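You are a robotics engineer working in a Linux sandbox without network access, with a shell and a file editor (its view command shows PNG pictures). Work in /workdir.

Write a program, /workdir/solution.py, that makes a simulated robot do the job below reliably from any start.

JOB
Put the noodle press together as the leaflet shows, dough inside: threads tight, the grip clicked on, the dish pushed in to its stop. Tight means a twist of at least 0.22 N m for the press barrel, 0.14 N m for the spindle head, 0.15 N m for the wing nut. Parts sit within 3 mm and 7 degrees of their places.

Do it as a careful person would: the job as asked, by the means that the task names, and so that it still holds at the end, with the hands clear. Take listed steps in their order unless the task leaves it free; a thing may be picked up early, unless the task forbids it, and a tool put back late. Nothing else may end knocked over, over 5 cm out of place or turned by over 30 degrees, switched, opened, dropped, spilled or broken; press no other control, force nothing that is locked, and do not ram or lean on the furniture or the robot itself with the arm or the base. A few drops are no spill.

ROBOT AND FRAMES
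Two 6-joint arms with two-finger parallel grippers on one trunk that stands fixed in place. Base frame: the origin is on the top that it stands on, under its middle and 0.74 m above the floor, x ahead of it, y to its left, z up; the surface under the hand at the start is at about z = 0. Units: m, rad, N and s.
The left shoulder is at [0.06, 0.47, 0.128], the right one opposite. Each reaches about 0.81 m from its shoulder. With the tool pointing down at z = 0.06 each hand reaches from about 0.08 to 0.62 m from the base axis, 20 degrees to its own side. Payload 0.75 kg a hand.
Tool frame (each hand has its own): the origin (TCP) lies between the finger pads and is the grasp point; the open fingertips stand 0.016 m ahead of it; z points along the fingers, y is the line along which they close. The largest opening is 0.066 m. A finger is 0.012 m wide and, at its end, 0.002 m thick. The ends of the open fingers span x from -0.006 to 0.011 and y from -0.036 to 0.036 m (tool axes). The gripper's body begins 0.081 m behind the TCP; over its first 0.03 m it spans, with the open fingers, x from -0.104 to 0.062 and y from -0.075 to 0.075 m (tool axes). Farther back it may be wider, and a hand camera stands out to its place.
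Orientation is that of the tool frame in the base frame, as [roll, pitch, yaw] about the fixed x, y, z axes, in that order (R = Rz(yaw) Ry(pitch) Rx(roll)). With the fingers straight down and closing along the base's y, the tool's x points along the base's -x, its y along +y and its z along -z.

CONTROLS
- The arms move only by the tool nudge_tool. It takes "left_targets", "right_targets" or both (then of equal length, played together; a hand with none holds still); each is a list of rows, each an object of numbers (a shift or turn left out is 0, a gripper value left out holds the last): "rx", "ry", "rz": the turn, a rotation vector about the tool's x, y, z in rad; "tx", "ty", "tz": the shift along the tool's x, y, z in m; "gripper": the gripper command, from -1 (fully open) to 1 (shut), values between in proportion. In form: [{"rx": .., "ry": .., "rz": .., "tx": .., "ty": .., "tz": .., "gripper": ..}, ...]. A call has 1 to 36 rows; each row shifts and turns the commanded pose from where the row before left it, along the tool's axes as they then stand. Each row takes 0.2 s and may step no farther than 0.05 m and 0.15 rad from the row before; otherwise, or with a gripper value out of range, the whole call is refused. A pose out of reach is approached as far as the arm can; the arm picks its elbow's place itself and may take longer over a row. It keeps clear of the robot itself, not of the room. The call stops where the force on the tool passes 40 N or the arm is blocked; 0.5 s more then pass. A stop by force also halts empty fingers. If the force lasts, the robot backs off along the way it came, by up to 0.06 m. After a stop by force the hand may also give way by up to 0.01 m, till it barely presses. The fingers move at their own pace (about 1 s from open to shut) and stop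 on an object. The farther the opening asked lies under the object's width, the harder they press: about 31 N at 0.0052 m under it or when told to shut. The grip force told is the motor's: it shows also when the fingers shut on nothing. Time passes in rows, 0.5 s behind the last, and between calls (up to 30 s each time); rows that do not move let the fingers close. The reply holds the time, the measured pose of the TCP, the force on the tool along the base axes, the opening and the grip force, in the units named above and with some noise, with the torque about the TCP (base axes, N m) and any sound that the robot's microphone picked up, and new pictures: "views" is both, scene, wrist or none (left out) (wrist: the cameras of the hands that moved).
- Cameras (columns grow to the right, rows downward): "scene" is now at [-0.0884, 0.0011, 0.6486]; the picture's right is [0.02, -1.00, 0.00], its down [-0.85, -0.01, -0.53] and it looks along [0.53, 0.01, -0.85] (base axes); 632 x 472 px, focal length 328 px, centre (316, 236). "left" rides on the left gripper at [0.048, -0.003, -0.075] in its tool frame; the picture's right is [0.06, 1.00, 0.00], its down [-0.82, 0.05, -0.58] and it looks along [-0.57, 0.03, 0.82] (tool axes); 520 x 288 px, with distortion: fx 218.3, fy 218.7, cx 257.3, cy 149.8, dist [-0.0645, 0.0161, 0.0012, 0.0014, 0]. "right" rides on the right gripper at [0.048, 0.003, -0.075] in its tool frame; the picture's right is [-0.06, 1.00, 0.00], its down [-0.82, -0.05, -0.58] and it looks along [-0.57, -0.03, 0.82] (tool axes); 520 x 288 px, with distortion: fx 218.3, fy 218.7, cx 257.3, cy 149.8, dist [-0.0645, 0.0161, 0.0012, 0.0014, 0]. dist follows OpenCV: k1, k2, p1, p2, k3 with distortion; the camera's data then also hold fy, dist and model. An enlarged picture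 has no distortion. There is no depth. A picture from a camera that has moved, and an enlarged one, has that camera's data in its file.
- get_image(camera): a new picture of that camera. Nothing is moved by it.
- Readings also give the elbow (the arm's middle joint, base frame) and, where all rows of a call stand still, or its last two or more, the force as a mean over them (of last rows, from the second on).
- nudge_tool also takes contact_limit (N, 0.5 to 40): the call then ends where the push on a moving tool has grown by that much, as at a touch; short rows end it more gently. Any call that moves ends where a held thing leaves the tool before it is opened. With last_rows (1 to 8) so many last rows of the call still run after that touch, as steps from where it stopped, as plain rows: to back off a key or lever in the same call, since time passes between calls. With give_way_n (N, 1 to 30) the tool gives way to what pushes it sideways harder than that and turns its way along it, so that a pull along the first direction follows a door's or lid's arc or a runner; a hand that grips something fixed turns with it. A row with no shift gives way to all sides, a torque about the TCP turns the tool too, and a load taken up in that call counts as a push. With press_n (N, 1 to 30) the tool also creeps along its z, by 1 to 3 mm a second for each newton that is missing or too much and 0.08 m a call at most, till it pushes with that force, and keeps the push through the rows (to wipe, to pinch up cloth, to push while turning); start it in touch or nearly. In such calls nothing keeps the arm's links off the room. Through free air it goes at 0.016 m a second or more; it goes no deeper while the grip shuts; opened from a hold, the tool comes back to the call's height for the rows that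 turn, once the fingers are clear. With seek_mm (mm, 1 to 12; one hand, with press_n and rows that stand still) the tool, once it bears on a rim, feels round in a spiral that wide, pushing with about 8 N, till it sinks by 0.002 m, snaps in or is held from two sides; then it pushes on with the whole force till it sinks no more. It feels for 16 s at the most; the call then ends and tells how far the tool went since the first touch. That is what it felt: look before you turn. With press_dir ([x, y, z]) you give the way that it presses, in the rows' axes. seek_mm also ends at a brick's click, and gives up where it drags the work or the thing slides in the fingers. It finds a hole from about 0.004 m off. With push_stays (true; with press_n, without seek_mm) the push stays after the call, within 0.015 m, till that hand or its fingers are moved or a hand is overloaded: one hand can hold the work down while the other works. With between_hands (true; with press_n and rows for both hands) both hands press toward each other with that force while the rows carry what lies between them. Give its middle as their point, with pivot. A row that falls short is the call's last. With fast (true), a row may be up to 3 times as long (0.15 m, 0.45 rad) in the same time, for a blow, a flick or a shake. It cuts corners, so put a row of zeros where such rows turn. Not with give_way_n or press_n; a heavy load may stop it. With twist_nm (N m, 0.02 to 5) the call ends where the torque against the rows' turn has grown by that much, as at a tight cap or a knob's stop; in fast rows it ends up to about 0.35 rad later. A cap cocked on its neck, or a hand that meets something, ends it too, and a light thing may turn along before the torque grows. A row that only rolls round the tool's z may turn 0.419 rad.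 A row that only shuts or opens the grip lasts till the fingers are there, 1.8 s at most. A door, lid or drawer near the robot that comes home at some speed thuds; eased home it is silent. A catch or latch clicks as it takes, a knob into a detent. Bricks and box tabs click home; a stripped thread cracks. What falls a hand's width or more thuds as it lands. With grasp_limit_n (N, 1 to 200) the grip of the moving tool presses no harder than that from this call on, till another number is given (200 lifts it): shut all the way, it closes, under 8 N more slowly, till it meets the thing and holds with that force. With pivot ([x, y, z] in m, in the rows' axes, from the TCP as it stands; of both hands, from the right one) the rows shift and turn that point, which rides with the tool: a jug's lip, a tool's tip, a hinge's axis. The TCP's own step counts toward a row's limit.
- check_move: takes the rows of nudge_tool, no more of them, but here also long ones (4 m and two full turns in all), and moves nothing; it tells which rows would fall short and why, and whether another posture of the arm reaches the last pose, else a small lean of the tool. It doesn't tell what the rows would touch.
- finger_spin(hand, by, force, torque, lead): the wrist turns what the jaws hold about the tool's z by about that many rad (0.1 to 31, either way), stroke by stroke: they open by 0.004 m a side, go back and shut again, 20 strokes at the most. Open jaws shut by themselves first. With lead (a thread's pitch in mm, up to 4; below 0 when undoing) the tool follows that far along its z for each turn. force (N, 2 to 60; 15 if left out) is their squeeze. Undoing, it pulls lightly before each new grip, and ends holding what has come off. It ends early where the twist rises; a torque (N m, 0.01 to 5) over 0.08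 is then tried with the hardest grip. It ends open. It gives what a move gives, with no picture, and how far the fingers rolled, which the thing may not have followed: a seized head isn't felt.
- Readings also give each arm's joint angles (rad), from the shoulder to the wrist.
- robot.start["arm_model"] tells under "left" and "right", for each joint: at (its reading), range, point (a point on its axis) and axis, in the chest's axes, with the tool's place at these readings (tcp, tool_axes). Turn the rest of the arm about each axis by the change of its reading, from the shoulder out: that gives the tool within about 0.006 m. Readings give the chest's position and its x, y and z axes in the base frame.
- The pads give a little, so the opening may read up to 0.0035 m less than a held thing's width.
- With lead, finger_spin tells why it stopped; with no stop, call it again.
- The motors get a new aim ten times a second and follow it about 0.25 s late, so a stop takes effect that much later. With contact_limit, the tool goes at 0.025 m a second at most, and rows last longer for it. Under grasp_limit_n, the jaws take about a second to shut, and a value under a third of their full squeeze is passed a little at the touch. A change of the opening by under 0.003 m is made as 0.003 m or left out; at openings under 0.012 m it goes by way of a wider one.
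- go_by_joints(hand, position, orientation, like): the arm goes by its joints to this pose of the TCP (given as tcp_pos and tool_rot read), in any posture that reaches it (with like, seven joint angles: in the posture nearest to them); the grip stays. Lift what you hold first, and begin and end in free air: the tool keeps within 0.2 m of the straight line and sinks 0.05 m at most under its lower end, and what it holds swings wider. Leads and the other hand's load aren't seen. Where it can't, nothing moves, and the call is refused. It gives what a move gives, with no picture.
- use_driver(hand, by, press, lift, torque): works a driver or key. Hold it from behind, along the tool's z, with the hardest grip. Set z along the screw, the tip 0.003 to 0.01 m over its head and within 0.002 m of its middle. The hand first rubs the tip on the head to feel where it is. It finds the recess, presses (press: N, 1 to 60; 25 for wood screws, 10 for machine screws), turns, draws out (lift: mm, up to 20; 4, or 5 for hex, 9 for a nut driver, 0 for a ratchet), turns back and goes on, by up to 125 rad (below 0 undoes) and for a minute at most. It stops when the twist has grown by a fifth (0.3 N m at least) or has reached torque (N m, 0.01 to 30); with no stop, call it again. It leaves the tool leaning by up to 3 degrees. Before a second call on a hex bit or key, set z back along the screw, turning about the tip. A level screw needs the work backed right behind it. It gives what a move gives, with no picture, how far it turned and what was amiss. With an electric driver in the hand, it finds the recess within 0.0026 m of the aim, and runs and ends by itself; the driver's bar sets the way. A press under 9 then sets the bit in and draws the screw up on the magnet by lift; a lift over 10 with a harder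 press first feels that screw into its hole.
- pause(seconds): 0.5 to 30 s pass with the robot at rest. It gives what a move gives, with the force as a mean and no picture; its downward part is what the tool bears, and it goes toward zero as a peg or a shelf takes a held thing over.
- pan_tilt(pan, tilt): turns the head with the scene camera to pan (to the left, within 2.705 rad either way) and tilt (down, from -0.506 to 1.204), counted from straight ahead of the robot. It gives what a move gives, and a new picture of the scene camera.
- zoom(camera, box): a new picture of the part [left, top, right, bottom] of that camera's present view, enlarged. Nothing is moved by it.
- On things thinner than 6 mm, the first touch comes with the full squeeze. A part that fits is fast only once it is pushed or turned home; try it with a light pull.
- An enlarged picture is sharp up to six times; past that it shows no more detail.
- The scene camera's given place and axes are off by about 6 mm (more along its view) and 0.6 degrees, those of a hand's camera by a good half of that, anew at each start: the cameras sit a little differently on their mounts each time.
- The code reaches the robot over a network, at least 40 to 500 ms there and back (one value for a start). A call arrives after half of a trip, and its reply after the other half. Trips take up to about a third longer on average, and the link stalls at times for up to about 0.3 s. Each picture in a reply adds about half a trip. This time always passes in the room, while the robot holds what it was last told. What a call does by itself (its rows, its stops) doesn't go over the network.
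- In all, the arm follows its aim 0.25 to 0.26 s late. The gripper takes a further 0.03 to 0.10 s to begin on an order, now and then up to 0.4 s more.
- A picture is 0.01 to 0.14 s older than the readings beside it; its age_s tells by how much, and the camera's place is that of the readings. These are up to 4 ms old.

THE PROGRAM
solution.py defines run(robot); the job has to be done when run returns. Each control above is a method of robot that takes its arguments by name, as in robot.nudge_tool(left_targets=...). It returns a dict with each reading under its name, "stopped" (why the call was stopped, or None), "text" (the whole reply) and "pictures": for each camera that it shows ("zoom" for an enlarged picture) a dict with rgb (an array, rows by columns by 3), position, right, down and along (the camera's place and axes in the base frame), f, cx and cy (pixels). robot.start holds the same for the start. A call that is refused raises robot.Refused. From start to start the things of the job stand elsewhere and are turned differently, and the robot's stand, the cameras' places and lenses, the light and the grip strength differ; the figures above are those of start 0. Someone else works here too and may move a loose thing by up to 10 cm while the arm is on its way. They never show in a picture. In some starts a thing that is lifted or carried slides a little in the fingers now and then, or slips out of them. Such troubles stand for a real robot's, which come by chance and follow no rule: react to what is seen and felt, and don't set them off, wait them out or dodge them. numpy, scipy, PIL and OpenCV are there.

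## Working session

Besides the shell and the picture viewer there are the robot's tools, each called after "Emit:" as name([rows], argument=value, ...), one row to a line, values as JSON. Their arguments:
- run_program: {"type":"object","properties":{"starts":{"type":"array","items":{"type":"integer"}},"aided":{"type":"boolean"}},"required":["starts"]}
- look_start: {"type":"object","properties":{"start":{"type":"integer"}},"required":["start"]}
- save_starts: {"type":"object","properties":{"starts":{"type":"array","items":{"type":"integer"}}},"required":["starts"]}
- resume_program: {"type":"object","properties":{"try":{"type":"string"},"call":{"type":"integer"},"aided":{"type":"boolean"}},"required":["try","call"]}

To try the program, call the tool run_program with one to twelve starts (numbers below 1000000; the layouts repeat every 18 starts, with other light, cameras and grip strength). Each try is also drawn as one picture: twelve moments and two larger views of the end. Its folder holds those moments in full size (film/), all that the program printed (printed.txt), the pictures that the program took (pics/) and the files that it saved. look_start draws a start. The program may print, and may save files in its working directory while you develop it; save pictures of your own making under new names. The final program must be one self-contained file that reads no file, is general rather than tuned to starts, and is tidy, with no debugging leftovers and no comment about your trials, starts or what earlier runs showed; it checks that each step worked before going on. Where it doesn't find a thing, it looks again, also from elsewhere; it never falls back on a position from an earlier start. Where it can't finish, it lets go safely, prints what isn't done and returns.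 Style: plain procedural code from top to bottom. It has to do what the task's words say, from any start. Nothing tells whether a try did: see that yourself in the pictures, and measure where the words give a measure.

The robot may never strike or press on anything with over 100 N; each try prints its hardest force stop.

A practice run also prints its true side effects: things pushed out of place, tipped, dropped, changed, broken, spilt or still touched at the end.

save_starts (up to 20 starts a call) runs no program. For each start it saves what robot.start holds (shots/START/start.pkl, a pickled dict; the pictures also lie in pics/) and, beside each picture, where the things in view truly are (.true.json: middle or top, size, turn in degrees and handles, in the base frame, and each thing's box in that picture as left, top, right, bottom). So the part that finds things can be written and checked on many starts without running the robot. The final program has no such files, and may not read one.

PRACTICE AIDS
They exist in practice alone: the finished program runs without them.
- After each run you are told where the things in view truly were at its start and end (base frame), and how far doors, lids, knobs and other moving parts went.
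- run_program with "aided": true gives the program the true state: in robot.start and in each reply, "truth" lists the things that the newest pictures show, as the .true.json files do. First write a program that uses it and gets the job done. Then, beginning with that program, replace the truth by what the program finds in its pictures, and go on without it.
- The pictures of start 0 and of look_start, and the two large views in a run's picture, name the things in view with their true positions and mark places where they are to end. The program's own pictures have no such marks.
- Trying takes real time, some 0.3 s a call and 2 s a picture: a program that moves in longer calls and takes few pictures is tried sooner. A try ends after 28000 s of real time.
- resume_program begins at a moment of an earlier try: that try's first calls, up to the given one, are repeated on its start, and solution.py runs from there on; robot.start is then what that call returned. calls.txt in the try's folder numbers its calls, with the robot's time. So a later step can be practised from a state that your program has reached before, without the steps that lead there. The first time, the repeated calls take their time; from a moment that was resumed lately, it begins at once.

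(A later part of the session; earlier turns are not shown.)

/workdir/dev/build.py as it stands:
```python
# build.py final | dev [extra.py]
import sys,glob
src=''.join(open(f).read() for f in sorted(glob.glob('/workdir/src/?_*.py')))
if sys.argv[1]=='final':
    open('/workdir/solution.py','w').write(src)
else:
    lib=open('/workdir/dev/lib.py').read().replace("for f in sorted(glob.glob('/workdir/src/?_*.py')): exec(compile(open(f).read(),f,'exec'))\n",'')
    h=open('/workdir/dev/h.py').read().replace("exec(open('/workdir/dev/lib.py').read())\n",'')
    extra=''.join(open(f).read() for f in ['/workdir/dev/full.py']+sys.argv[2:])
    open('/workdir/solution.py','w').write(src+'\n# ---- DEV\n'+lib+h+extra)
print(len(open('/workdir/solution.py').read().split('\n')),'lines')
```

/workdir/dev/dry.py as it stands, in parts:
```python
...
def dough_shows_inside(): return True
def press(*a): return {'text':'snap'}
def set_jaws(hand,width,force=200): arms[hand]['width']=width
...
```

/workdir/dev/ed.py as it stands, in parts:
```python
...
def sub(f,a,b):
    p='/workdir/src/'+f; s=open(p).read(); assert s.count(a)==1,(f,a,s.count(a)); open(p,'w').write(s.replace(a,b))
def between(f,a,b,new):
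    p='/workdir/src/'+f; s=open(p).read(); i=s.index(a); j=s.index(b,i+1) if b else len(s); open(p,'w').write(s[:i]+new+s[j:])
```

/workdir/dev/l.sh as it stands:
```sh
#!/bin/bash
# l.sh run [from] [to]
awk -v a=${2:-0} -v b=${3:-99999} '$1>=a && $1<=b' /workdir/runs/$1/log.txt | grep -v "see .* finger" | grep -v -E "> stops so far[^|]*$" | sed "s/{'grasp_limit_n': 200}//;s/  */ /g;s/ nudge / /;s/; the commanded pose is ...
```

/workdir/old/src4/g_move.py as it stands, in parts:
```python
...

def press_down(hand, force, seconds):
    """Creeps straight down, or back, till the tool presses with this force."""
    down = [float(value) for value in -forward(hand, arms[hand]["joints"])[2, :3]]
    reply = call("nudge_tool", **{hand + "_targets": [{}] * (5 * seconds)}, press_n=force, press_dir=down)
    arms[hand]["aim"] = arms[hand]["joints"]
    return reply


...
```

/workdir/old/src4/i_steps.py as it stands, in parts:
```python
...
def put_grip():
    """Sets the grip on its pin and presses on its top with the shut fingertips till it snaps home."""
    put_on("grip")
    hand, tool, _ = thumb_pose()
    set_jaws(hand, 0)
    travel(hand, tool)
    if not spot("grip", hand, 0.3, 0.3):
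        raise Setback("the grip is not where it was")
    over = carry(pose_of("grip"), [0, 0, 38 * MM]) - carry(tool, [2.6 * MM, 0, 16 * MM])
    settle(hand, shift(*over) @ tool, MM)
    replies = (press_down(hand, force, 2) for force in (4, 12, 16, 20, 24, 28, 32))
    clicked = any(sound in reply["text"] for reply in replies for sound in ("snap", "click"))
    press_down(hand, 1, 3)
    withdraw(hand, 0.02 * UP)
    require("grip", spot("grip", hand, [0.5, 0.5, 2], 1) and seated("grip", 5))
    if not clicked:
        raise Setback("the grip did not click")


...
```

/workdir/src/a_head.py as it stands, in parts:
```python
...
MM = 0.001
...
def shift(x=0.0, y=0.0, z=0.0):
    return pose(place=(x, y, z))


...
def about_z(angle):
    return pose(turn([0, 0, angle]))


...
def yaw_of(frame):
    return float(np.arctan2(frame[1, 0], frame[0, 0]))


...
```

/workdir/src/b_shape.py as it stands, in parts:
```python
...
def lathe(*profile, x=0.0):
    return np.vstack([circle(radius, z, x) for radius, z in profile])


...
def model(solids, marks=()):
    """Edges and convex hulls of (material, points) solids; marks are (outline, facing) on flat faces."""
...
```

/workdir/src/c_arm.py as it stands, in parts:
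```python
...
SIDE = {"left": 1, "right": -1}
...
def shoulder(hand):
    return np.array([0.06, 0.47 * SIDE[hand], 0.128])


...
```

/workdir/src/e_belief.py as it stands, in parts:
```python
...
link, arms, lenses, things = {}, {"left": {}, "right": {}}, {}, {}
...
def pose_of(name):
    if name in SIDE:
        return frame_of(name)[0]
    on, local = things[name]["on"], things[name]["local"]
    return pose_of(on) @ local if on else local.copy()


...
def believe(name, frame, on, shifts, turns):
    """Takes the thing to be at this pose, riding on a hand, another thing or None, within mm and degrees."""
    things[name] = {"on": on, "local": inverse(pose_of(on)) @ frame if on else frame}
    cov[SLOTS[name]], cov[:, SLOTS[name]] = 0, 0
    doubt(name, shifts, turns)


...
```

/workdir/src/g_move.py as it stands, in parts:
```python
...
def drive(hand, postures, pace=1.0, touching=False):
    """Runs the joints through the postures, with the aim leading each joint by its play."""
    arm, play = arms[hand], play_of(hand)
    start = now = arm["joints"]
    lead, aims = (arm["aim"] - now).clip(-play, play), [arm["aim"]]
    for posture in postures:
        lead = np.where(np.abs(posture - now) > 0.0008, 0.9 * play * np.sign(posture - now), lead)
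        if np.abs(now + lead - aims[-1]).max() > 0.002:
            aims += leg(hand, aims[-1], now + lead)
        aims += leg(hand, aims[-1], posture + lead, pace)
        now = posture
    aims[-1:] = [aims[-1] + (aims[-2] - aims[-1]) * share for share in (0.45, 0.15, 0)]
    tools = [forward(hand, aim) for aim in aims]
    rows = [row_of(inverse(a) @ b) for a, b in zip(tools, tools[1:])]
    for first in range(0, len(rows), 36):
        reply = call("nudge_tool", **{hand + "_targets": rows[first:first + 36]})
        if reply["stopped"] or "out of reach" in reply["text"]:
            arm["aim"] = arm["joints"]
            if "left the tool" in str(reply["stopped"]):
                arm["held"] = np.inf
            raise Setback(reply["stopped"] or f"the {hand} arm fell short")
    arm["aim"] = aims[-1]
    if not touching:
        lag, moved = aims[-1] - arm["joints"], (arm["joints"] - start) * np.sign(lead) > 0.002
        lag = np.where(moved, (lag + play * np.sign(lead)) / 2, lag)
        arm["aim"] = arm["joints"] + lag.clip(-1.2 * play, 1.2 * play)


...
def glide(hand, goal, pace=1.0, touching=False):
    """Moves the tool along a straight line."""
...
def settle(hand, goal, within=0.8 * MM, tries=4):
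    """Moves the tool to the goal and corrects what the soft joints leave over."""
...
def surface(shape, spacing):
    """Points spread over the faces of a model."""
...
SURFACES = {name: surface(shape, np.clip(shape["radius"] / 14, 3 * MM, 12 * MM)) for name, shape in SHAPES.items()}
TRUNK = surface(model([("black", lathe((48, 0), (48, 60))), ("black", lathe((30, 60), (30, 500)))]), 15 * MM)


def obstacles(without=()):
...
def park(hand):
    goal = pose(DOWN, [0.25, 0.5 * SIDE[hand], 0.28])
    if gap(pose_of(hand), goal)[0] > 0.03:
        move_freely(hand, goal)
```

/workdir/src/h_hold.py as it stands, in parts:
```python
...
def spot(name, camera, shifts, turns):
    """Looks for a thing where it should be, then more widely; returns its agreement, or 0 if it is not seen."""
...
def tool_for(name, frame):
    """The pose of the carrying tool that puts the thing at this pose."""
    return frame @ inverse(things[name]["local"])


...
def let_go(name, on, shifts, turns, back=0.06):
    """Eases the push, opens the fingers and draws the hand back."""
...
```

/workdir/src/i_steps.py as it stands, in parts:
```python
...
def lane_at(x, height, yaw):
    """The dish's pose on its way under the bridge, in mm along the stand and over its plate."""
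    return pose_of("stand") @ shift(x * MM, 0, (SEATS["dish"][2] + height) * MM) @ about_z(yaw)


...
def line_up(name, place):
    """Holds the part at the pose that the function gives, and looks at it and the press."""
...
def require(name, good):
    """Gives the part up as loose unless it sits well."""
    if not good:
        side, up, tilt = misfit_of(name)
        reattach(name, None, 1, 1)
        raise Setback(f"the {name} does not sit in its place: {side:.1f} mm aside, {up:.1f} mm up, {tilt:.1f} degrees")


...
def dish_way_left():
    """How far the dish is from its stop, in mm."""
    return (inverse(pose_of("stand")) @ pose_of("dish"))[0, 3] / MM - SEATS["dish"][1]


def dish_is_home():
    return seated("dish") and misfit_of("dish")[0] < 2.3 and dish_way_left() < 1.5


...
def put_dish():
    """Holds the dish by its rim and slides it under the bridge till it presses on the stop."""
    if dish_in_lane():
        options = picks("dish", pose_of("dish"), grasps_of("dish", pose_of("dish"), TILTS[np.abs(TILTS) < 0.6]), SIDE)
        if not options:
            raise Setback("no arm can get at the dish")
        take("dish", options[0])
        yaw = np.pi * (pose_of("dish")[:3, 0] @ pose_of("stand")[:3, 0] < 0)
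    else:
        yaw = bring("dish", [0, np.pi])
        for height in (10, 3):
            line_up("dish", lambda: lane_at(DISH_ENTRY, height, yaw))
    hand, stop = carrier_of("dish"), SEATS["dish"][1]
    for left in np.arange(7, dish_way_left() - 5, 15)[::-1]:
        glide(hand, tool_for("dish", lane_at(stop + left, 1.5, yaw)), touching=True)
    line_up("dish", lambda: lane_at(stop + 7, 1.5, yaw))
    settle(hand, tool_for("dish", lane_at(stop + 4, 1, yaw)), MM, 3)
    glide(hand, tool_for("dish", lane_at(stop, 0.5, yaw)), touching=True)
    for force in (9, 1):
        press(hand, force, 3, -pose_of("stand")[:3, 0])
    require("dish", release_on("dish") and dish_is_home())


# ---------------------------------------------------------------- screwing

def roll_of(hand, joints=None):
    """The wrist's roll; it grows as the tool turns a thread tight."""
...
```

Emit:
run_program(starts=[10,11,12,13])

```text
start 10: the program ran to its end; ended at 1538 s after 737 calls; force stops 0; side effects: none; picture: runs/038_start10/film.png
truly, at the start (base frame, m): noodle press stand middle [0.439, 0.031, 0.028], turned -94.0 degrees; noodle die middle [0.359, 0.196, 0.009], turned 95.0 degrees; dough roll middle [0.29, 0.462, 0.027], turned 117.0 degrees; crank middle [0.262, -0.174, 0.017], turned -119.0 degrees; noodle dish middle [0.28, -0.342, 0.018], turned -146.0 degrees; press barrel middle [0.34, 0.35, 0.046], turned 92.0 degrees; spindle head middle [0.438, 0.348, 0.037], turned -64.0 degrees; wing nut middle [0.26, -0.031, 0.009], turned 133.0 degrees; crank grip middle [0.341, -0.148, 0.019], turned 61.0 degrees; blue prep board middle [0.395, -0.259, 0.008], turned -97.0 degrees; beige prep board middle [0.4, 0.352, 0.004], turned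 -88.0 degrees; noodle press leaflet middle [0.643, 0.025, 0.133], turned -90.0 degrees
truly, at the end (base frame, m): noodle press stand middle [0.216, -0.026, 0.028], turned -98.0 degrees; noodle die middle [0.238, -0.029, 0.057], turned 72.0 degrees; dough roll middle [0.238, -0.028, 0.081], turned -136.0 degrees; crank middle [0.223, -0.006, 0.174], turned 123.0 degrees; noodle dish middle [0.215, -0.026, 0.018], turned 82.0 degrees; press barrel middle [0.238, -0.029, 0.082], turned -174.0 degrees; spindle head middle [0.238, -0.029, 0.143], turned 35.0 degrees; wing nut middle [0.238, -0.029, 0.182], turned -174.0 degrees; crank grip middle [0.207, 0.019, 0.189], turned -176.0 degrees; napkin middle [0.393, 0.603, 0.019], its own corners [[0.388, 0.617, 0.001], [0.329, 0.532, 0.001], [0.484, 0.566, 0.001], [0.448, 0.73, -0.017]], 23% lying open; beige prep board middle [0.4, 0.352, 0.004], turned -88.0 degrees; blue prep board middle [0.397, -0.256, 0.008], turned -97.0 degrees
70 t161 the die: the stand is not where it was
160 t379 the barrel: stopped in row 11 (left hand): the held thing left the tool; the commanded pose is now the measured one
316 t688 the head: the right arm fell short
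584 t1232 the grip: stopped in row 7 (right hand): the held thing left the tool; the commanded pose is now the measured one
703 t1469 the dish: the dish does not sit in its place: 2.7 mm aside, -0.0 mm up, 0.6 degrees
737 t1537 The noodle press is put together.

start 11: the program ran to its end; ended at 1311 s after 696 calls; force stops 0; side effects: press head is still touched; picture: runs/038_start11/film.png
truly, at the start (base frame, m): noodle press stand middle [0.373, 0.024, 0.028], turned 85.0 degrees; noodle die middle [0.211, 0.482, 0.005], turned -52.0 degrees; dough roll middle [0.216, 0.165, 0.023], turned 97.0 degrees; crank middle [0.426, -0.227, 0.025], turned -53.0 degrees; noodle dish middle [0.256, -0.327, 0.018], turned 155.0 degrees; press barrel middle [0.334, 0.327, 0.036], turned -90.0 degrees; spindle head middle [0.328, 0.262, 0.037], turned -126.0 degrees; wing nut middle [0.177, -0.077, 0.009], turned 139.0 degrees; crank grip middle [0.338, -0.069, 0.011], turned 172.0 degrees; blue prep board middle [0.363, -0.244, 0.008], turned -90.0 degrees; beige prep board middle [0.317, 0.297, 0.004], turned -111.0 degrees; noodle press leaflet middle [0.593, 0.025, 0.133], turned -90.0 degrees
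truly, at the end (base frame, m): noodle press stand middle [0.213, 0.05, 0.028], turned 84.0 degrees; crank middle [0.201, 0.079, 0.174], turned 70.0 degrees; noodle dish middle [0.216, 0.048, 0.018], turned 83.0 degrees; press barrel middle [0.192, 0.052, 0.082], turned 91.0 degrees; spindle head middle [0.192, 0.052, 0.143], turned 162.0 degrees; wing nut middle [0.192, 0.052, 0.183], turned 171.0 degrees; crank grip middle [0.21, 0.106, 0.189], turned -28.0 degrees; blue prep board middle [0.363, -0.244, 0.008], turned -90.0 degrees; napkin middle [0.343, 0.603, 0.019], its own corners [[0.338, 0.617, 0.001], [0.279, 0.532, 0.001], [0.434, 0.566, 0.001], [0.398, 0.73, -0.017]], 23% lying open; beige prep board middle [0.317, 0.297, 0.004], turned -111.0 degrees; noodle press leaflet middle [0.593, 0.025, 0.133], turned -90.0 degrees
97 t176 the barrel: stopped in row 7 (left hand): the held thing left the tool; the commanded pose is now the measured one
225 t412 the head: stopped in row 7 (left hand): the held thing left the tool; the commanded pose is now the measured one
581 t1099 the dish: the dish does not sit in its place: 2.9 mm aside, 1.7 mm up, 2.5 degrees
612 t1156 the dish: the dish does not sit in its place: 3.9 mm aside, 1.1 mm up, 1.3 degrees
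639 t1206 the dish: the dish does not sit in its place: 3.5 mm aside, 1.7 mm up, 2.4 degrees
667 t1258 the dish: the dish does not sit in its place: 4.3 mm aside, 1.5 mm up, 1.6 degrees
696 t1311 the dish: the dish does not sit in its place: 3.0 mm aside, 1.3 mm up, 1.4 degrees

start 12: the program ran to its end; ended at 1261 s after 565 calls; force stops 0; side effects: none; picture: runs/038_start12/film.png
truly, at the start (base frame, m): noodle press stand middle [0.436, -0.124, 0.028], turned 82.0 degrees; noodle die middle [0.166, 0.34, 0.005], turned -160.0 degrees; dough roll middle [0.267, 0.147, 0.027], turned 148.0 degrees; crank middle [0.291, -0.071, 0.017], turned 110.0 degrees; noodle dish middle [0.42, -0.483, 0.018], turned 102.0 degrees; press barrel middle [0.371, 0.271, 0.036], turned 87.0 degrees; spindle head middle [0.403, 0.194, 0.049], turned 97.0 degrees; wing nut middle [0.352, -0.286, 0.016], turned 33.0 degrees; crank grip middle [0.533, -0.273, 0.011], turned -124.0 degrees; blue prep board middle [0.381, -0.381, 0.008], turned -83.0 degrees; beige prep board middle [0.349, 0.233, 0.004], turned -83.0 degrees; noodle press leaflet middle [0.65, -0.052, 0.133], turned -91.0 degrees
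truly, at the end (base frame, m): noodle press stand middle [0.235, -0.009, 0.028], turned 78.0 degrees; dough roll middle [0.214, -0.005, 0.081], turned 16.0 degrees; crank middle [0.198, -0.026, 0.174], turned -127.0 degrees; noodle dish middle [0.238, -0.01, 0.018], turned 75.0 degrees; press barrel middle [0.214, -0.004, 0.082], turned 13.0 degrees; spindle head middle [0.214, -0.004, 0.143], turned 54.0 degrees; wing nut middle [0.214, -0.004, 0.183], turned 176.0 degrees; crank grip middle [0.18, -0.05, 0.189], turned -20.0 degrees; napkin middle [0.393, 0.503, 0.019], its own corners [[0.388, 0.517, 0.001], [0.329, 0.432, 0.001], [0.484, 0.466, 0.001], [0.448, 0.63, -0.017]], 23% lying open; blue prep board middle [0.384, -0.379, 0.008], turned -84.0 degrees; beige prep board middle [0.349, 0.233, 0.004], turned -83.0 degrees
565 t1260 The noodle press is put together.

start 13: the program ran to its end; ended at 1228 s after 644 calls; force stops 0; side effects: none; picture: runs/038_start13/film.png
truly, at the start (base frame, m): noodle press stand middle [0.385, 0.093, 0.028], turned -97.0 degrees; noodle die middle [0.234, 0.002, 0.005], turned 30.0 degrees; dough roll middle [0.372, 0.261, 0.027], turned 125.0 degrees; crank middle [0.312, -0.124, 0.029], turned -116.0 degrees; noodle dish middle [0.417, -0.29, 0.018], turned 70.0 degrees; press barrel middle [0.291, 0.355, 0.046], turned 85.0 degrees; spindle head middle [0.415, 0.354, 0.037], turned -64.0 degrees; wing nut middle [0.19, -0.159, 0.009], turned 107.0 degrees; crank grip middle [0.192, -0.085, 0.011], turned -155.0 degrees; beige prep board middle [0.351, 0.35, 0.004], turned -95.0 degrees; blue prep board middle [0.348, -0.21, 0.008], turned -90.0 degrees; noodle press leaflet middle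 [0.593, 0.075, 0.133], turned -90.0 degrees; napkin middle [0.344, 0.653, 0.019], its own corners [[0.339, 0.667, 0.001], [0.279, 0.582, 0.001], [0.434, 0.616, 0.001], [0.398, 0.78, -0.017]], 23% lying open
truly, at the end (base frame, m): noodle press stand middle [0.271, 0.047, 0.028], turned -98.0 degrees; dough roll middle [0.292, 0.044, 0.081], turned -53.0 degrees; crank middle [0.301, 0.071, 0.174], turned 72.0 degrees; noodle dish middle [0.27, 0.049, 0.018], turned -98.0 degrees; press barrel middle [0.293, 0.044, 0.082], turned -71.0 degrees; spindle head middle [0.293, 0.044, 0.143], turned 73.0 degrees; wing nut middle [0.293, 0.044, 0.183], turned 165.0 degrees; crank grip middle [0.311, 0.098, 0.189], turned -43.0 degrees; napkin middle [0.344, 0.653, 0.019], its own corners [[0.339, 0.667, 0.001], [0.279, 0.582, 0.001], [0.434, 0.616, 0.001], [0.398, 0.78, -0.017]], 23% lying open; beige prep board middle [0.351, 0.35, 0.004], turned -94.0 degrees; blue prep board middle [0.348, -0.21, 0.008], turned -90.0 degrees
612 t1166 the dish: the dish does not sit in its place: 2.4 mm aside, 0.9 mm up, 1.3 degrees
644 t1227 The noodle press is put together.
```

```bash
cd /workdir; cat dev/t.sh; grep -n "STEP the dish" runs/038_start11/log.txt; awk '$1>=560 && $1<=613' runs/038_start11/log.txt | cut -c1-190 | grep -v "^.* > " | head -120
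```

```text
#!/bin/bash
# terse log
W=${W:-170} /workdir/dev/l.sh "$@" | sed -E 's/ (blue|beige) [0-9./]*//g; s/ cam [0-9./]*$//; s/^([0-9]+) t[0-9]+/\1/; s/ Mz[-0-9.]*//; s/ F \[([-0-9]*)\.[0-9] ([-0-9]*)\.[0-9] ([-0-9]*)\.[0-9]\]/ F(\1 \2 \3)/' | grep -v -E "see (left|right|scene)$"
752:540 t1028 STEP the dish
560 t1066   R nudge 4  [338.2 10.9 33.1] z[-19.2 9.3]v yaw0 F [1.7 2.8 2.7] Mz-0.08 w2.2/33 
561 t1066     see right finger 0.94/0.0 cam 0.0/0.00
561 t1066     see right dish 0.74/0.1 cam 0.0/0.00
561 t1066     see right stand 0.67/0.2 beige 0.66/0.4 cam 0.2/0.07
562 t1069   R nudge 6  [324.6 10.3 30.7] z[-19.4 9.0]v yaw1 F [12.4 16.6 -3.9] Mz0.03 w2.2/33 
563 t1070   R nudge 5  [309.7 11.1 30.8] z[-19.1 8.9]v yaw1 F [13.8 18.2 -2.8] Mz0.16 w2.2/33 
564 t1072   R nudge 5  [294.5 10.8 31.0] z[-18.9 8.8]v yaw1 F [12.3 16.5 -4.3] Mz0.16 w2.2/33 
565 t1074   R nudge 5  [280.6 12.4 30.9] z[-19.0 8.9]v yaw1 F [9.8 14.4 -3.2] Mz0.18 w2.2/33 
566 t1075   R nudge 5  [264.9 13.6 31.4] z[-19.1 9.1]v yaw1 F [9.5 14.6 -3.5] Mz0.10 w2.2/33 
567 t1077   R nudge 4  [264.1 12.3 31.3] z[-19.2 8.8]v yaw1 F [9.9 16.7 -2.9] Mz0.14 w2.2/33 
568 t1078   R nudge 4  [263.1 12.1 31.0] z[-19.3 8.8]v yaw1 F [-8.0 -13.5 -1.1] Mz0.09 w2.2/33 
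569 t1080   R nudge 4  [263.5 14.3 32.7] z[-19.3 9.1]v yaw1 F [-5.8 -9.4 0.5] Mz0.07 w2.2/33 
570 t1080     see right finger 0.90/0.0 cam 0.0/0.00
570 t1080     see right dish 0.79/0.0 cam 0.0/0.00
570 t1080     see right beige 0.74/0.8 cam 0.3/0.14
571 t1080     see scene dish 0.71/0.1 cam 0.0/0.00
571 t1080     see scene stand 0.54/0.4 beige 0.71/0.3 blue 0.55/0.2 crank 0.82/0.3 grip 0.70/0.2 nut 0.82/0.3 barrel 0.77/0.3 head 0.84/0.3 cam 0.3/0.02
572 t1082   R nudge 4  [262.8 13.6 31.6] z[-19.2 9.2]v yaw1 F [10.0 15.6 -3.8] Mz0.03 w2.2/33 
573 t1084   R nudge 4  [258.9 12.3 31.2] z[-19.7 8.7]v yaw1 F [1.3 1.8 -5.0] Mz0.03 w2.2/34 
574 t1085   R nudge 4  [260.1 15.3 32.0] z[-19.2 9.0]v yaw1 F [-7.1 -13.3 -0.4] Mz0.04 w2.2/33 
575 t1087   R nudge 4  [257.1 16.5 30.9] z[-19.0 9.4]v yaw1 F [10.1 15.6 -3.2] Mz0.10 w2.2/33 
576 t1090   R nudge 15 {'press_n': 9, 'press_dir': [-0.9409830648275903, 0.0005388464391262161, 0.3384532188533472]} [254.1 10.7 32.3] z[-17.8 10.4]v yaw-1 F [17.5 14.3 -4.8] Mz0.00 w2.2/33 
577 t1094   R nudge 15 {'press_n': 1, 'press_dir': [-0.9473928853068908, 0.03929686114705123, 0.31765150333955]} [254.3 9.8 33.1] z[-17.8 10.3]v yaw-1 F [14.3 11.7 -3.9] Mz0.11 w2.2/33 
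577 t1094   DO release_on dish
578 t1095   R nudge 3  [254.3 9.9 33.3] z[-17.8 10.3]v yaw-1 F [14.8 10.7 -3.9] Mz0.05 w2.2/33 
579 t1096   R nudge 1 {'grasp_limit_n': 200} [237.6 16.4 34.5] z[-18.3 10.0]v yaw0 F [9.5 12.6 -2.4] Mz0.04 w20.2/0 
580 t1099   R nudge 7  [231.6 12.9 67.8] z[-19.4 9.0]v yaw2 F [-0.4 -1.7 -7.6] Mz0.02 w20.0/0 
581 t1099     see right finger 0.87/0.0 cam 0.0/0.00
581 t1099     see right stand 0.69/1.6 beige 0.69/1.9 dish 0.66/2.2 barrel 0.80/1.3 cam 1.5/0.38
581 t1099   MISFIT dish [2.9 1.7 2.5] False
581 t1099 PRINT the dish: the dish does not sit in its place: 2.9 mm aside, 1.7 mm up, 2.5 degrees
582 t1101   R nudge 1 {'grasp_limit_n': 200} [235.3 12.6 68.7] z[-19.2 9.1]v yaw2 F [3.0 3.6 1.2] Mz0.03 w38.1/0 
583 t1103   R nudge 8  [240.4 8.4 120.3] z[-19.7 9.2]v yaw3 F [-2.0 -1.5 -6.3] Mz0.09 w38.3/0 
584 t1110   R nudge 30  [248.5 -503.1 276.8] z[0.4 1.8]v yaw-180 F [5.8 -0.6 4.7] Mz0.10 w38.3/0 
586 t1110     see scene stand 0.61/0.2 beige 0.76/0.2 dish 0.87/0.5 crank 0.85/0.1 grip 0.69/0.1 nut 0.81/0.1 barrel 0.69/0.1 head 0.81/0.1 cam 0.4/0.02
586 t1110     see scene stand 0.65/0.1 blue 0.78/0.1 dish 0.88/0.1 barrel 0.64/0.1 head 0.87/0.0 cam 0.1/0.00
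586 t1110   DO take dish R-15 c1.1
587 t1113   R nudge 1 {'grasp_limit_n': 200} [248.3 -503.7 276.8] z[0.5 1.8]v yaw180 F [4.9 -0.7 4.6] Mz0.10 w23.1/0 
588 t1119   R nudge 29  [272.7 -8.8 91.1] z[-13.8 10.7]v yaw-4 F [-8.6 -12.0 -2.2] Mz-0.07 w23.1/0 
589 t1121   R nudge 5  [268.7 -4.8 94.4] z[-14.0 10.8]v yaw-3 F [-2.1 -3.6 -4.6] Mz-0.12 w23.1/0 
590 t1121     see right finger 0.76/0.0 cam 0.0/0.00
590 t1121     see right stand 0.59/3.3 beige 0.89/3.6 dish 0.88/1.7 barrel 0.62/3.1 cam 2.9/0.19
591 t1124   R nudge 7  [262.5 2.5 56.2] z[-13.1 12.0]v yaw-3 F [2.2 2.9 2.5] Mz-0.02 w23.1/0 
592 t1124     see right finger 0.91/0.0 cam 0.0/0.00
592 t1124     see right stand 0.56/0.9 beige 0.82/1.0 dish 0.83/0.5 barrel 0.61/0.9 cam 0.8/0.08
593 t1126   R nudge 6  [255.8 7.8 29.5] z[-13.1 13.0]v yaw-3 F [5.4 6.6 8.4] Mz0.01 w23.5/1 
594 t1127   R nudge 4  [255.2 7.3 29.6] z[-13.0 12.9]v yaw-3 F [2.1 3.1 -2.1] Mz0.03 w23.1/0 
595 t1129   R nudge 4  [253.9 9.7 31.6] z[-12.8 13.0]v yaw-3 F [-1.1 -2.2 -4.7] Mz0.12 w23.1/0 
596 t1130   R nudge 4  [253.5 9.9 31.1] z[-12.8 13.3]v yaw-3 F [5.3 11.6 -1.6] Mz-0.06 w23.1/0 
597 t1132   R nudge 4  [252.5 9.8 30.4] z[-13.1 13.3]v yaw-2 F [-6.3 -8.9 1.0] Mz-0.11 w23.1/0 
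598 t1133   R nudge 1 {'grasp_limit_n': 200} [252.6 9.5 30.1] z[-13.2 13.2]v yaw-2 F [-5.7 -9.3 1.2] Mz0.02 w2.2/33 
599 t1135   R nudge 4  [255.6 12.1 30.6] z[-14.8 12.3]v yaw1 F [-8.0 -13.4 3.5] Mz-0.13 w2.2/33 
600 t1136   R nudge 4  [257.5 14.4 30.5] z[-14.6 12.6]v yaw1 F [-5.9 -7.8 2.3] Mz-0.03 w2.2/33 
601 t1138   R nudge 4  [257.9 13.9 30.4] z[-14.4 12.9]v yaw1 F [7.5 14.3 -2.0] Mz-0.04 w2.2/33 
602 t1138     see right finger 0.93/0.0 cam 0.0/0.00
602 t1138     see right dish 0.80/1.4 cam 0.0/0.00
602 t1138     see right stand 0.51/1.4 beige 0.75/1.2 cam 1.7/0.20
603 t1140   R nudge 4  [258.2 12.3 30.3] z[-14.8 8.8]v yaw-0 F [-6.1 -12.2 0.7] Mz0.05 w2.2/33 
604 t1141   R nudge 4  [257.7 12.4 30.3] z[-15.0 8.6]v yaw-1 F [-6.7 -12.5 0.6] Mz0.06 w2.2/33 
605 t1143   R nudge 4  [254.9 13.3 30.4] z[-15.3 8.7]v yaw-0 F [7.5 11.4 -2.3] Mz-0.03 w2.2/33 
606 t1144   R nudge 4  [253.9 12.9 30.2] z[-15.2 8.8]v yaw-0 F [9.0 13.1 -0.8] Mz0.09 w2.2/33 
607 t1148   R nudge 15 {'press_n': 9, 'press_dir': [-0.9623622463461733, -0.0003722944220814729, 0.2717696969943727]} [251.8 9.3 31.2] z[-14.1 9.9]v yaw-2 F [16.1 15.9 -4.8] Mz0.17 w2.2/33 
608 t1151   R nudge 15 {'press_n': 1, 'press_dir': [-0.9666850030727625, 0.03251068873736683, 0.25389596285100297]} [251.6 9.3 31.7] z[-14.0 9.9]v yaw-2 F [11.3 8.3 -4.7] Mz-0.05 w2.2/33 
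608 t1151   DO release_on dish
609 t1153   R nudge 3  [251.7 9.5 31.9] z[-14.0 9.9]v yaw-2 F [11.6 7.7 -5.5] Mz-0.09 w2.2/34 
610 t1154   R nudge 1 {'grasp_limit_n': 200} [238.7 12.4 32.3] z[-14.9 9.2]v yaw-1 F [8.6 10.4 -2.0] Mz-0.08 w20.0/0 
611 t1156   R nudge 7  [233.2 7.3 63.8] z[-16.0 8.3]v yaw-0 F [2.6 -0.5 -8.7] Mz-0.10 w20.2/0 
612 t1156     see right finger 0.81/0.0 cam 0.0/0.00
612 t1156     see right stand 0.68/0.9 beige 0.64/2.6 dish 0.67/1.7 barrel 0.79/0.4 cam 1.1/0.52
612 t1156   MISFIT dish [3.9 1.1 1.3] False
612 t1156 PRINT the dish: the dish does not sit in its place: 3.9 mm aside, 1.1 mm up, 1.3 degrees
613 t1158   R nudge 1 {'grasp_limit_n': 200} [237.1 7.0 64.5] z[-15.7 8.7]v yaw0 F [3.9 4.8 2.2] Mz-0.06 w38.1/0 
```

View /workdir/runs/038_start11/film.png

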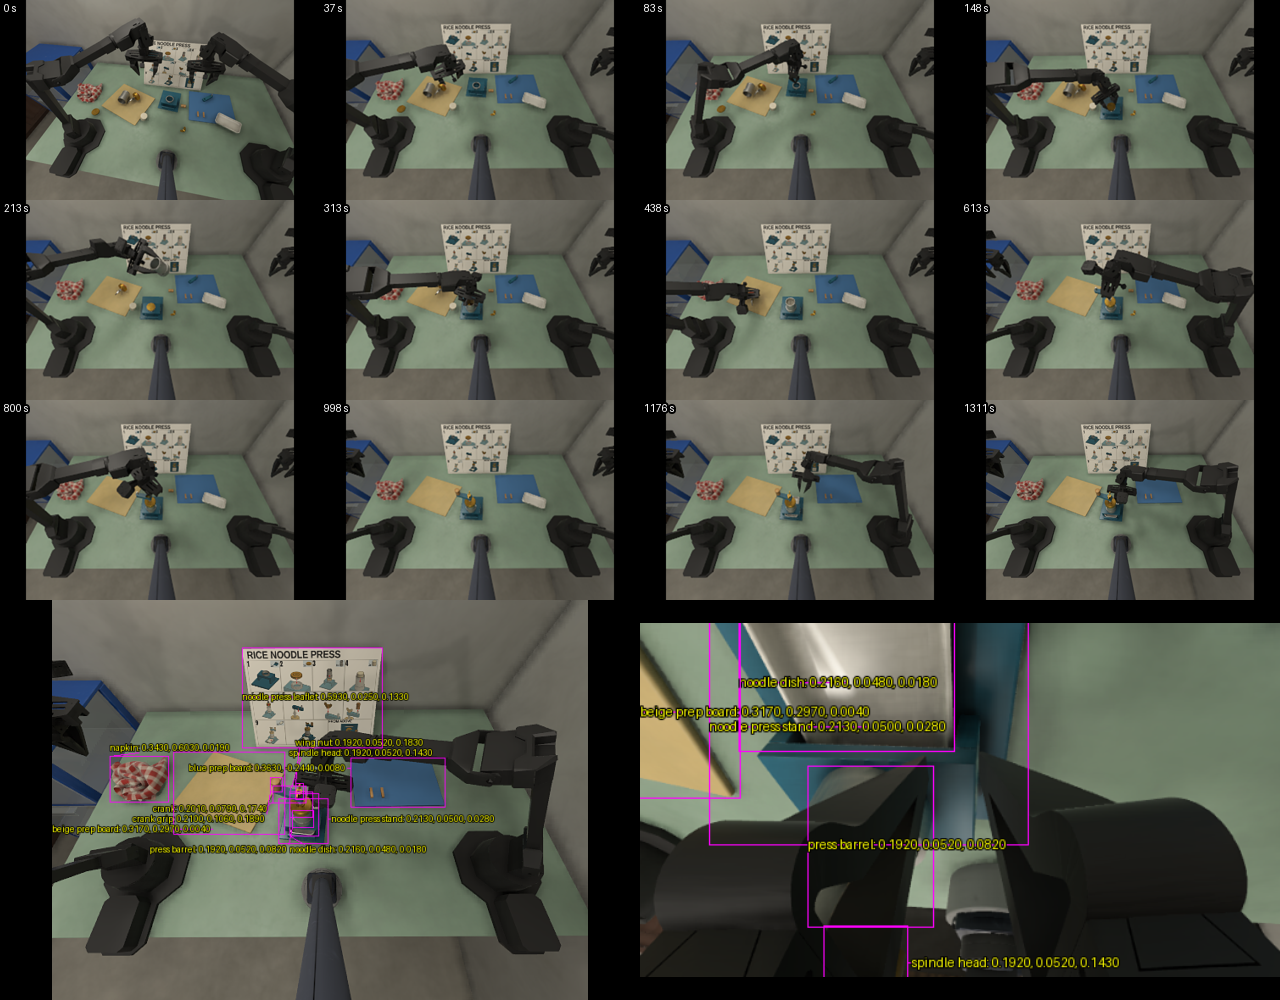

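```bash
cd /workdir && W=150 dev/t.sh 038_start10 150 160 | tail -14; echo ....; W=200 dev/t.sh 038_start10 311 317 | tail -12; echo ....;  W=150 dev/t.sh 038_start10 579 584 | tail -9; echo ....; W=150 dev/t.sh 038_start11 91 97 | tail -9; echo ....; W=150 dev/t.sh 038_start11 220 225 | tail -8
```

```text
150 DO take barrel L+0 c0.2
151 L 1 [249.0 502.8 277.9] z[0.5 -1.6]v yaw-180 F(6 -0 3) w65.6/0 
152 L 10 [350.1 347.0 133.9] z[-0.5 0.2]v yaw-169 F(0 0 4) w65.6/0 
153 see left head 0.63/0.8 barrel 0.59/1.4
154 L 7 [352.5 349.3 94.2] z[-0.2 -0.1]v yaw-168 F(0 -0 3) w65.6/0 
155 see left head 0.73/1.1 dough 0.48/0.5 barrel 0.61/0.4
156 L 6 [352.2 347.2 65.4] z[0.4 -0.4]v yaw-168 F(2 0 3) w65.6/0 
157 L 1 [352.0 346.9 64.9] z[0.5 -0.3]v yaw-168 F(-3 0 1) w48.8/33 
158 L 7 [350.7 347.6 96.0] z[0.2 0.1]v yaw-168 F(-0 0 -8) w48.8/33 
159 see left barrel 0.62/0.5
159 see left head 0.71/0.5 dough 0.62/0.3
160 L 25 [351.1 181.7 228.8] z[0.4 -5.1]v yaw172 F(0 0 0) w0.0/26 stopped in row 11 (left hand): the held thing left the tool
160 PRINT the barrel: stopped in row 11 (left hand): the held thing left the tool

....
311 L 1 [252.6 -28.6 129.3] z[-31.1 -44.2]v yaw56 F(1 -1 1) w66.0/0 
312 L 8 [270.7 -4.0 146.5] z[-30.9 -44.5]v yaw53 F(6 -9 -4) w66.0/0 
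313 see left dish 0.71/0.3 head 0.70/0.5 barrel 0.90/0.2
313 MISFIT head [0.3 6.1 0.1] True
313 DO screw head
314 R 1 [249.3 -501.5 275.8] z[0.1 1.3]v yaw-180 F(1 -0 0) w66.0/0 
315 L 30 [247.4 502.5 278.8] z[0.6 -1.5]v yaw-180 F(4 0 5) w66.0/0 
316 R 36 [122.3 -470.7 177.4] z[-32.4 4.4]v yaw-148 F(5 -1 1) w66.0/0 
316 > right hand out of reach, approached as far as the arm can: row 8 (row 8: the arm would meet the robots body; short by 0.004 m and 0.017 rad)
316 PRINT the head: the right arm fell short
317 R 1 [122.1 -470.6 177.4] z[-32.4 4.3]v yaw-148 F(5 -2 2) w66.0/0 

....
579 see right grip 0.83/0.2
580 R 5 [347.7 -149.6 32.9] z[14.9 -4.0]v yaw-15 F(0 0 4) w41.6/0 
581 R 1 [349.1 -150.6 32.8] z[14.8 -4.0]v yaw-15 F(-0 0 3) w20.0/34 
582 R 7 [348.8 -149.3 68.0] z[14.4 -3.9]v yaw-15 F(1 1 -6) w19.8/33 
583 see right grip 0.70/1.2
584 R 35 [325.1 -176.4 230.7] z[11.0 10.3]v yaw-42 F(1 2 1) w0.0/24 stopped in row 7 (right hand): the held thing left the tool
584 > heard: thud | stopped in row 7 (right hand): the held thing left the tool
584 PRINT the grip: stopped in row 7 (right hand): the held thing left the tool

....
91 see left head 0.61/1.7 barrel 0.54/1.9
92 L 8 [365.4 325.7 68.4] z[-23.4 1.6]v yaw177 F(1 -0 3) w65.1/0 
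93 see left head 0.59/0.7 barrel 0.59/0.8
94 L 6 [354.2 326.9 42.8] z[-23.2 1.3]v yaw177 F(2 -0 3) w65.1/0 
95 L 4 [353.2 326.9 42.1] z[-23.0 1.7]v yaw177 F(10 -2 -3) w65.1/0 
96 L 1 [352.6 326.5 42.6] z[-23.2 1.7]v yaw177 F(9 -1 -0) w49.5/33 
97 L 7 [352.8 326.0 77.2] z[-23.4 1.8]v yaw177 F(3 -1 1) w0.0/8 stopped in row 7 (left hand): the held thing left the tool
97 PRINT the barrel: stopped in row 7 (left hand): the held thing left the tool

....
221 L 6 [348.0 241.6 45.5] z[15.7 -11.7]v yaw146 F(0 -2 4) w66.0/0 
222 L 1 [348.3 241.9 45.0] z[15.7 -11.8]v yaw146 F(-0 0 4) w57.2/33 
223 L 7 [345.7 243.1 74.0] z[15.0 -11.4]v yaw146 F(-0 -0 -9) w57.2/34 
224 see left head 0.63/0.4
224 see left stand 0.76/0.9
225 L 30 [297.5 251.2 89.0] z[2.4 -12.0]v yaw164 F(1 0 1) w0.0/24 stopped in row 7 (left hand): the held thing left the tool
225 PRINT the head: stopped in row 7 (left hand): the held thing left the tool
```

```bash
cd /workdir && for s in 10 11 12 13; do echo == $s; grep -E "MISFIT|screw .* True|dough sc|snap|click|END|thud|crack" runs/038_start$s/log.txt | cut -c1-130 | grep -v "MISFIT dish" | sed -E 's/^[0-9]+ t[0-9]+ +//' | tr '\n' ';' | cut -c1-1500; echo; done
```

```text
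== 10
MISFIT die [0.3 0.2 0.6] True;MISFIT barrel [0.5 7.6 0.6] True;screw barrel 12.99 True True [0.1 0.2 0.4];dough score 0.7289462;MISFIT head [0.3 6.1 0.1] True;screw head 12.66 True True [0.2 0.2 0.2];MISFIT crank [0.6 1.4 3.8] True;MISFIT nut [0.4 6.6 0.2] True;screw nut 38.7 True True [0.4 1.4 0.4];> heard: thud | stopped in row 7 (right hand): the held thing left the tool; the commanded pose is now the measured ;MISFIT grip [0.7 1.7 0.7] True;> heard: snap;END cpu 206;

== 11
MISFIT die [0.3 1.4 0.3] True;MISFIT barrel [0.5 6.3 0.7] True;screw barrel 12.74 True True [0.2 0.1 0.2];dough score 0.8773145;MISFIT head [0.3 6.6 0.1] True;screw head 12.57 True True [0.2 0.7 0.4];MISFIT crank [0.9 1.9 4.3] True;MISFIT nut [1.1 6.4 0.6] True;screw nut 38.8 True True [0.4 1.2 0.1];MISFIT grip [0.8 0.3 1.8] True;> heard: snap;END cpu 105;

== 12
MISFIT die [1.8 1.3 1.1] True;MISFIT barrel [0.6 6.3 0.9] True;screw barrel 12.96 True True [0.1 0.2 0.4];dough score 0.9215215;MISFIT head [0.3 6.1 0.3] True;screw head 12.65 True True [0.2 0.5 0.2];MISFIT crank [1.1 -0.2 1.4] True;MISFIT nut [0.4 7.3 0.4] True;screw nut 38.79 True True [0.6 1.4 0.6];MISFIT grip [1.1 1.4 0.2] True;> heard: snap;END cpu 95;

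== 13
MISFIT die [0.1 0.8 1.4] True;MISFIT barrel [0.3 8.0 0.3] True;screw barrel 12.79 True True [0.2 0.8 0.3];dough score 0.8876361;MISFIT head [0.4 6.6 0.6] True;screw head 12.63 True True [0.4 0.3 0.4];MISFIT crank [1.0 1.4 4.1] True;MISFIT nut [0.6 6.6 0.5] True;screw nut 38.76 True True [0.4 1.8 0.3];MISFIT grip [0.4 1.0 1.3] True;> heard: snap;END cpu 115;
```

```bash
cd /workdir && python - <<'E'
exec(open('/workdir/dev/ed.py').read())
between('i_steps','''    line_up("dish", lambda: lane_at(stop + 7, 1.5, yaw))''','''

# ---------------------------------------------------------------- screwing''','''    line_up("dish", lambda: lane_at(stop + 7, 1.5, yaw))
    settle(hand, tool_for("dish", lane_at(stop + 3, 1, yaw)), MM, 5)
    glide(hand, tool_for("dish", lane_at(stop - 3, 0.5, yaw)), touching=True)
    settle(hand, tool_for("dish", lane_at(stop + np.clip(dish_way_left(), -1.5, 0) - 0.3, 0.5, yaw)), MM, 6)
    let_go("dish", "stand", 1, 1, 0.035)
    local = things["dish"]["local"]
    believe("dish", lane_at(local[0, 3] / MM, 0, 0) @ shift(y=local[1, 3]) @ about_z(yaw_of(local)), "stand", 0.2, 0.2)
    seen = spot("dish", hand, [1.5, 1.5, 0], [0, 0, 2])
    park(hand)
    require("dish", max(seen, spot("dish", "scene", [0.7, 0.7, 0], [0, 0, 1])) and dish_is_home())
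''')
sub('i_steps','slides it under the bridge till it presses on the stop.','slides it under the bridge, aiming a little beyond the stop.')
E
cat dev/ed.py; sed -n '/^def put_dish/,/^def roll_of/p' src/i_steps.py; grep -n "press(" src/*.py
```

```text
import re
def sub(f,a,b):
    p='/workdir/src/'+f; s=open(p).read(); assert s.count(a)==1,(f,a,s.count(a)); open(p,'w').write(s.replace(a,b))
def between(f,a,b,new):
    p='/workdir/src/'+f; s=open(p).read(); i=s.index(a); j=s.index(b,i+1) if b else len(s); open(p,'w').write(s[:i]+new+s[j:])
def put_dish():
    """Holds the dish by its rim and slides it under the bridge till it presses on the stop."""
    if dish_in_lane():
        options = picks("dish", pose_of("dish"), grasps_of("dish", pose_of("dish"), TILTS[np.abs(TILTS) < 0.6]), SIDE)
        if not options:
            raise Setback("no arm can get at the dish")
        take("dish", options[0])
        yaw = np.pi * (pose_of("dish")[:3, 0] @ pose_of("stand")[:3, 0] < 0)
    else:
        yaw = bring("dish", [0, np.pi])
        for height in (10, 3):
            line_up("dish", lambda: lane_at(DISH_ENTRY, height, yaw))
    hand, stop = carrier_of("dish"), SEATS["dish"][1]
    for left in np.arange(7, dish_way_left() - 5, 15)[::-1]:
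        glide(hand, tool_for("dish", lane_at(stop + left, 1.5, yaw)), touching=True)
    line_up("dish", lambda: lane_at(stop + 7, 1.5, yaw))
    settle(hand, tool_for("dish", lane_at(stop + 4, 1, yaw)), MM, 3)
    glide(hand, tool_for("dish", lane_at(stop, 0.5, yaw)), touching=True)
    for force in (9, 1):
        press(hand, force, 3, -pose_of("stand")[:3, 0])
    require("dish", release_on("dish") and dish_is_home())


# ---------------------------------------------------------------- screwing

def roll_of(hand, joints=None):
src/g_move.py:102:def press(hand, force, seconds, way=-UP):
src/i_steps.py:405:    replies = (press(hand, force, 2) for force in (4, 12, 16, 20, 24, 27, 30))
src/i_steps.py:407:    press(hand, 1, 4)
src/i_steps.py:456:        press(hand, force, 3, -pose_of("stand")[:3, 0])
src/j_run.py:81:                press(hand, 2, 6)
src/j_run.py:107:def check_press():Traceback (most recent call last):
  File "<stdin>", line 2, in <module>
  File "<string>", line 5, in between
FileNotFoundError: [Errno 2] No such file or directory: '/workdir/src/i_steps'
```

```bash
cd /workdir && python - <<'E'
exec(open('/workdir/dev/ed.py').read())
between('i_steps.py','''    line_up("dish", lambda: lane_at(stop + 7, 1.5, yaw))''','''

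# ---------------------------------------------------------------- screwing''','''    line_up("dish", lambda: lane_at(stop + 7, 1.5, yaw))
    settle(hand, tool_for("dish", lane_at(stop + 3, 1, yaw)), MM, 5)
    glide(hand, tool_for("dish", lane_at(stop - 3, 0.5, yaw)), touching=True)
    settle(hand, tool_for("dish", lane_at(stop + np.clip(dish_way_left(), -1.5, 0) - 0.3, 0.5, yaw)), MM, 6)
    let_go("dish", "stand", 1, 1, 0.035)
    local = things["dish"]["local"]
    believe("dish", lane_at(local[0, 3] / MM, 0, 0) @ shift(y=local[1, 3]) @ about_z(yaw_of(local)), "stand", 0.2, 0.2)
    seen = spot("dish", hand, [1.5, 1.5, 0], [0, 0, 2])
    park(hand)
    require("dish", max(seen, spot("dish", "scene", [0.7, 0.7, 0], [0, 0, 1])) and dish_is_home())
''')
sub('i_steps.py','slides it under the bridge till it presses on the stop.','slides it under the bridge, aiming a little beyond the stop.')
between('g_move.py','def press(hand','    reply = call','''def press_down(hand, force, seconds):
    """Creeps down, or back up, till the tool presses with this force."""
    way = [float(value) for value in -pose_of(hand)[2, :3]]
''')
for f in ('i_steps.py','j_run.py'):
    s=open('src/'+f).read().replace('(press(hand,','(press_down(hand,').replace(' press(hand,',' press_down(hand,'); open('src/'+f,'w').write(s)
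sub('g_move.py','''TRUNK = surface(model([("black", lathe((48, 0), (48, 60))), ("black", lathe((30, 60), (30, 500)))]), 15 * MM)''',
'''TRUNK = surface(model([("black", lathe((48, 0), (48, 60))), ("black", lathe((30, 60), (30, 500)))]
                      + [("black", lathe((45, 0), (45, 180)) + shoulder(hand) * [1, 1, 0] / MM) for hand in SIDE]),
                15 * MM)''')
s=open('dev/dry.py').read().replace("def press(*a)","def press_down(*a)"); open('dev/dry.py','w').write(s)
E
grep -n "press_down(" src/*.py; python dev/m.py 2>&1 | tail -1; cat dev/x_dish.py; grep -n "STEP the dish" runs/038_start1*/log.txt
```

```text
src/g_move.py:102:def press_down(hand, force, seconds):
src/i_steps.py:405:    replies = (press_down(hand, force, 2) for force in (4, 12, 16, 20, 24, 27, 30))
src/i_steps.py:407:    press_down(hand, 1, 4)
src/j_run.py:81:                press_down(hand, 2, 6)
IndexError: list index out of range
STEPS={"looking round": calibrate, "the dish": put_dish}
H.most=3
runs/038_start10/log.txt:891:663 t1392 STEP the dish
runs/038_start11/log.txt:752:540 t1028 STEP the dish
runs/038_start12/log.txt:725:525 t1181 STEP the dish
runs/038_start13/log.txt:790:573 t1092 STEP the dish
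```

```bash
cd /workdir && python dev/build.py dev dev/x_dish.py && (nohup python dev/dry.py "range(0,18)" > /tmp/d0.txt 2>&1 &)
```

```text
2278 lines
```

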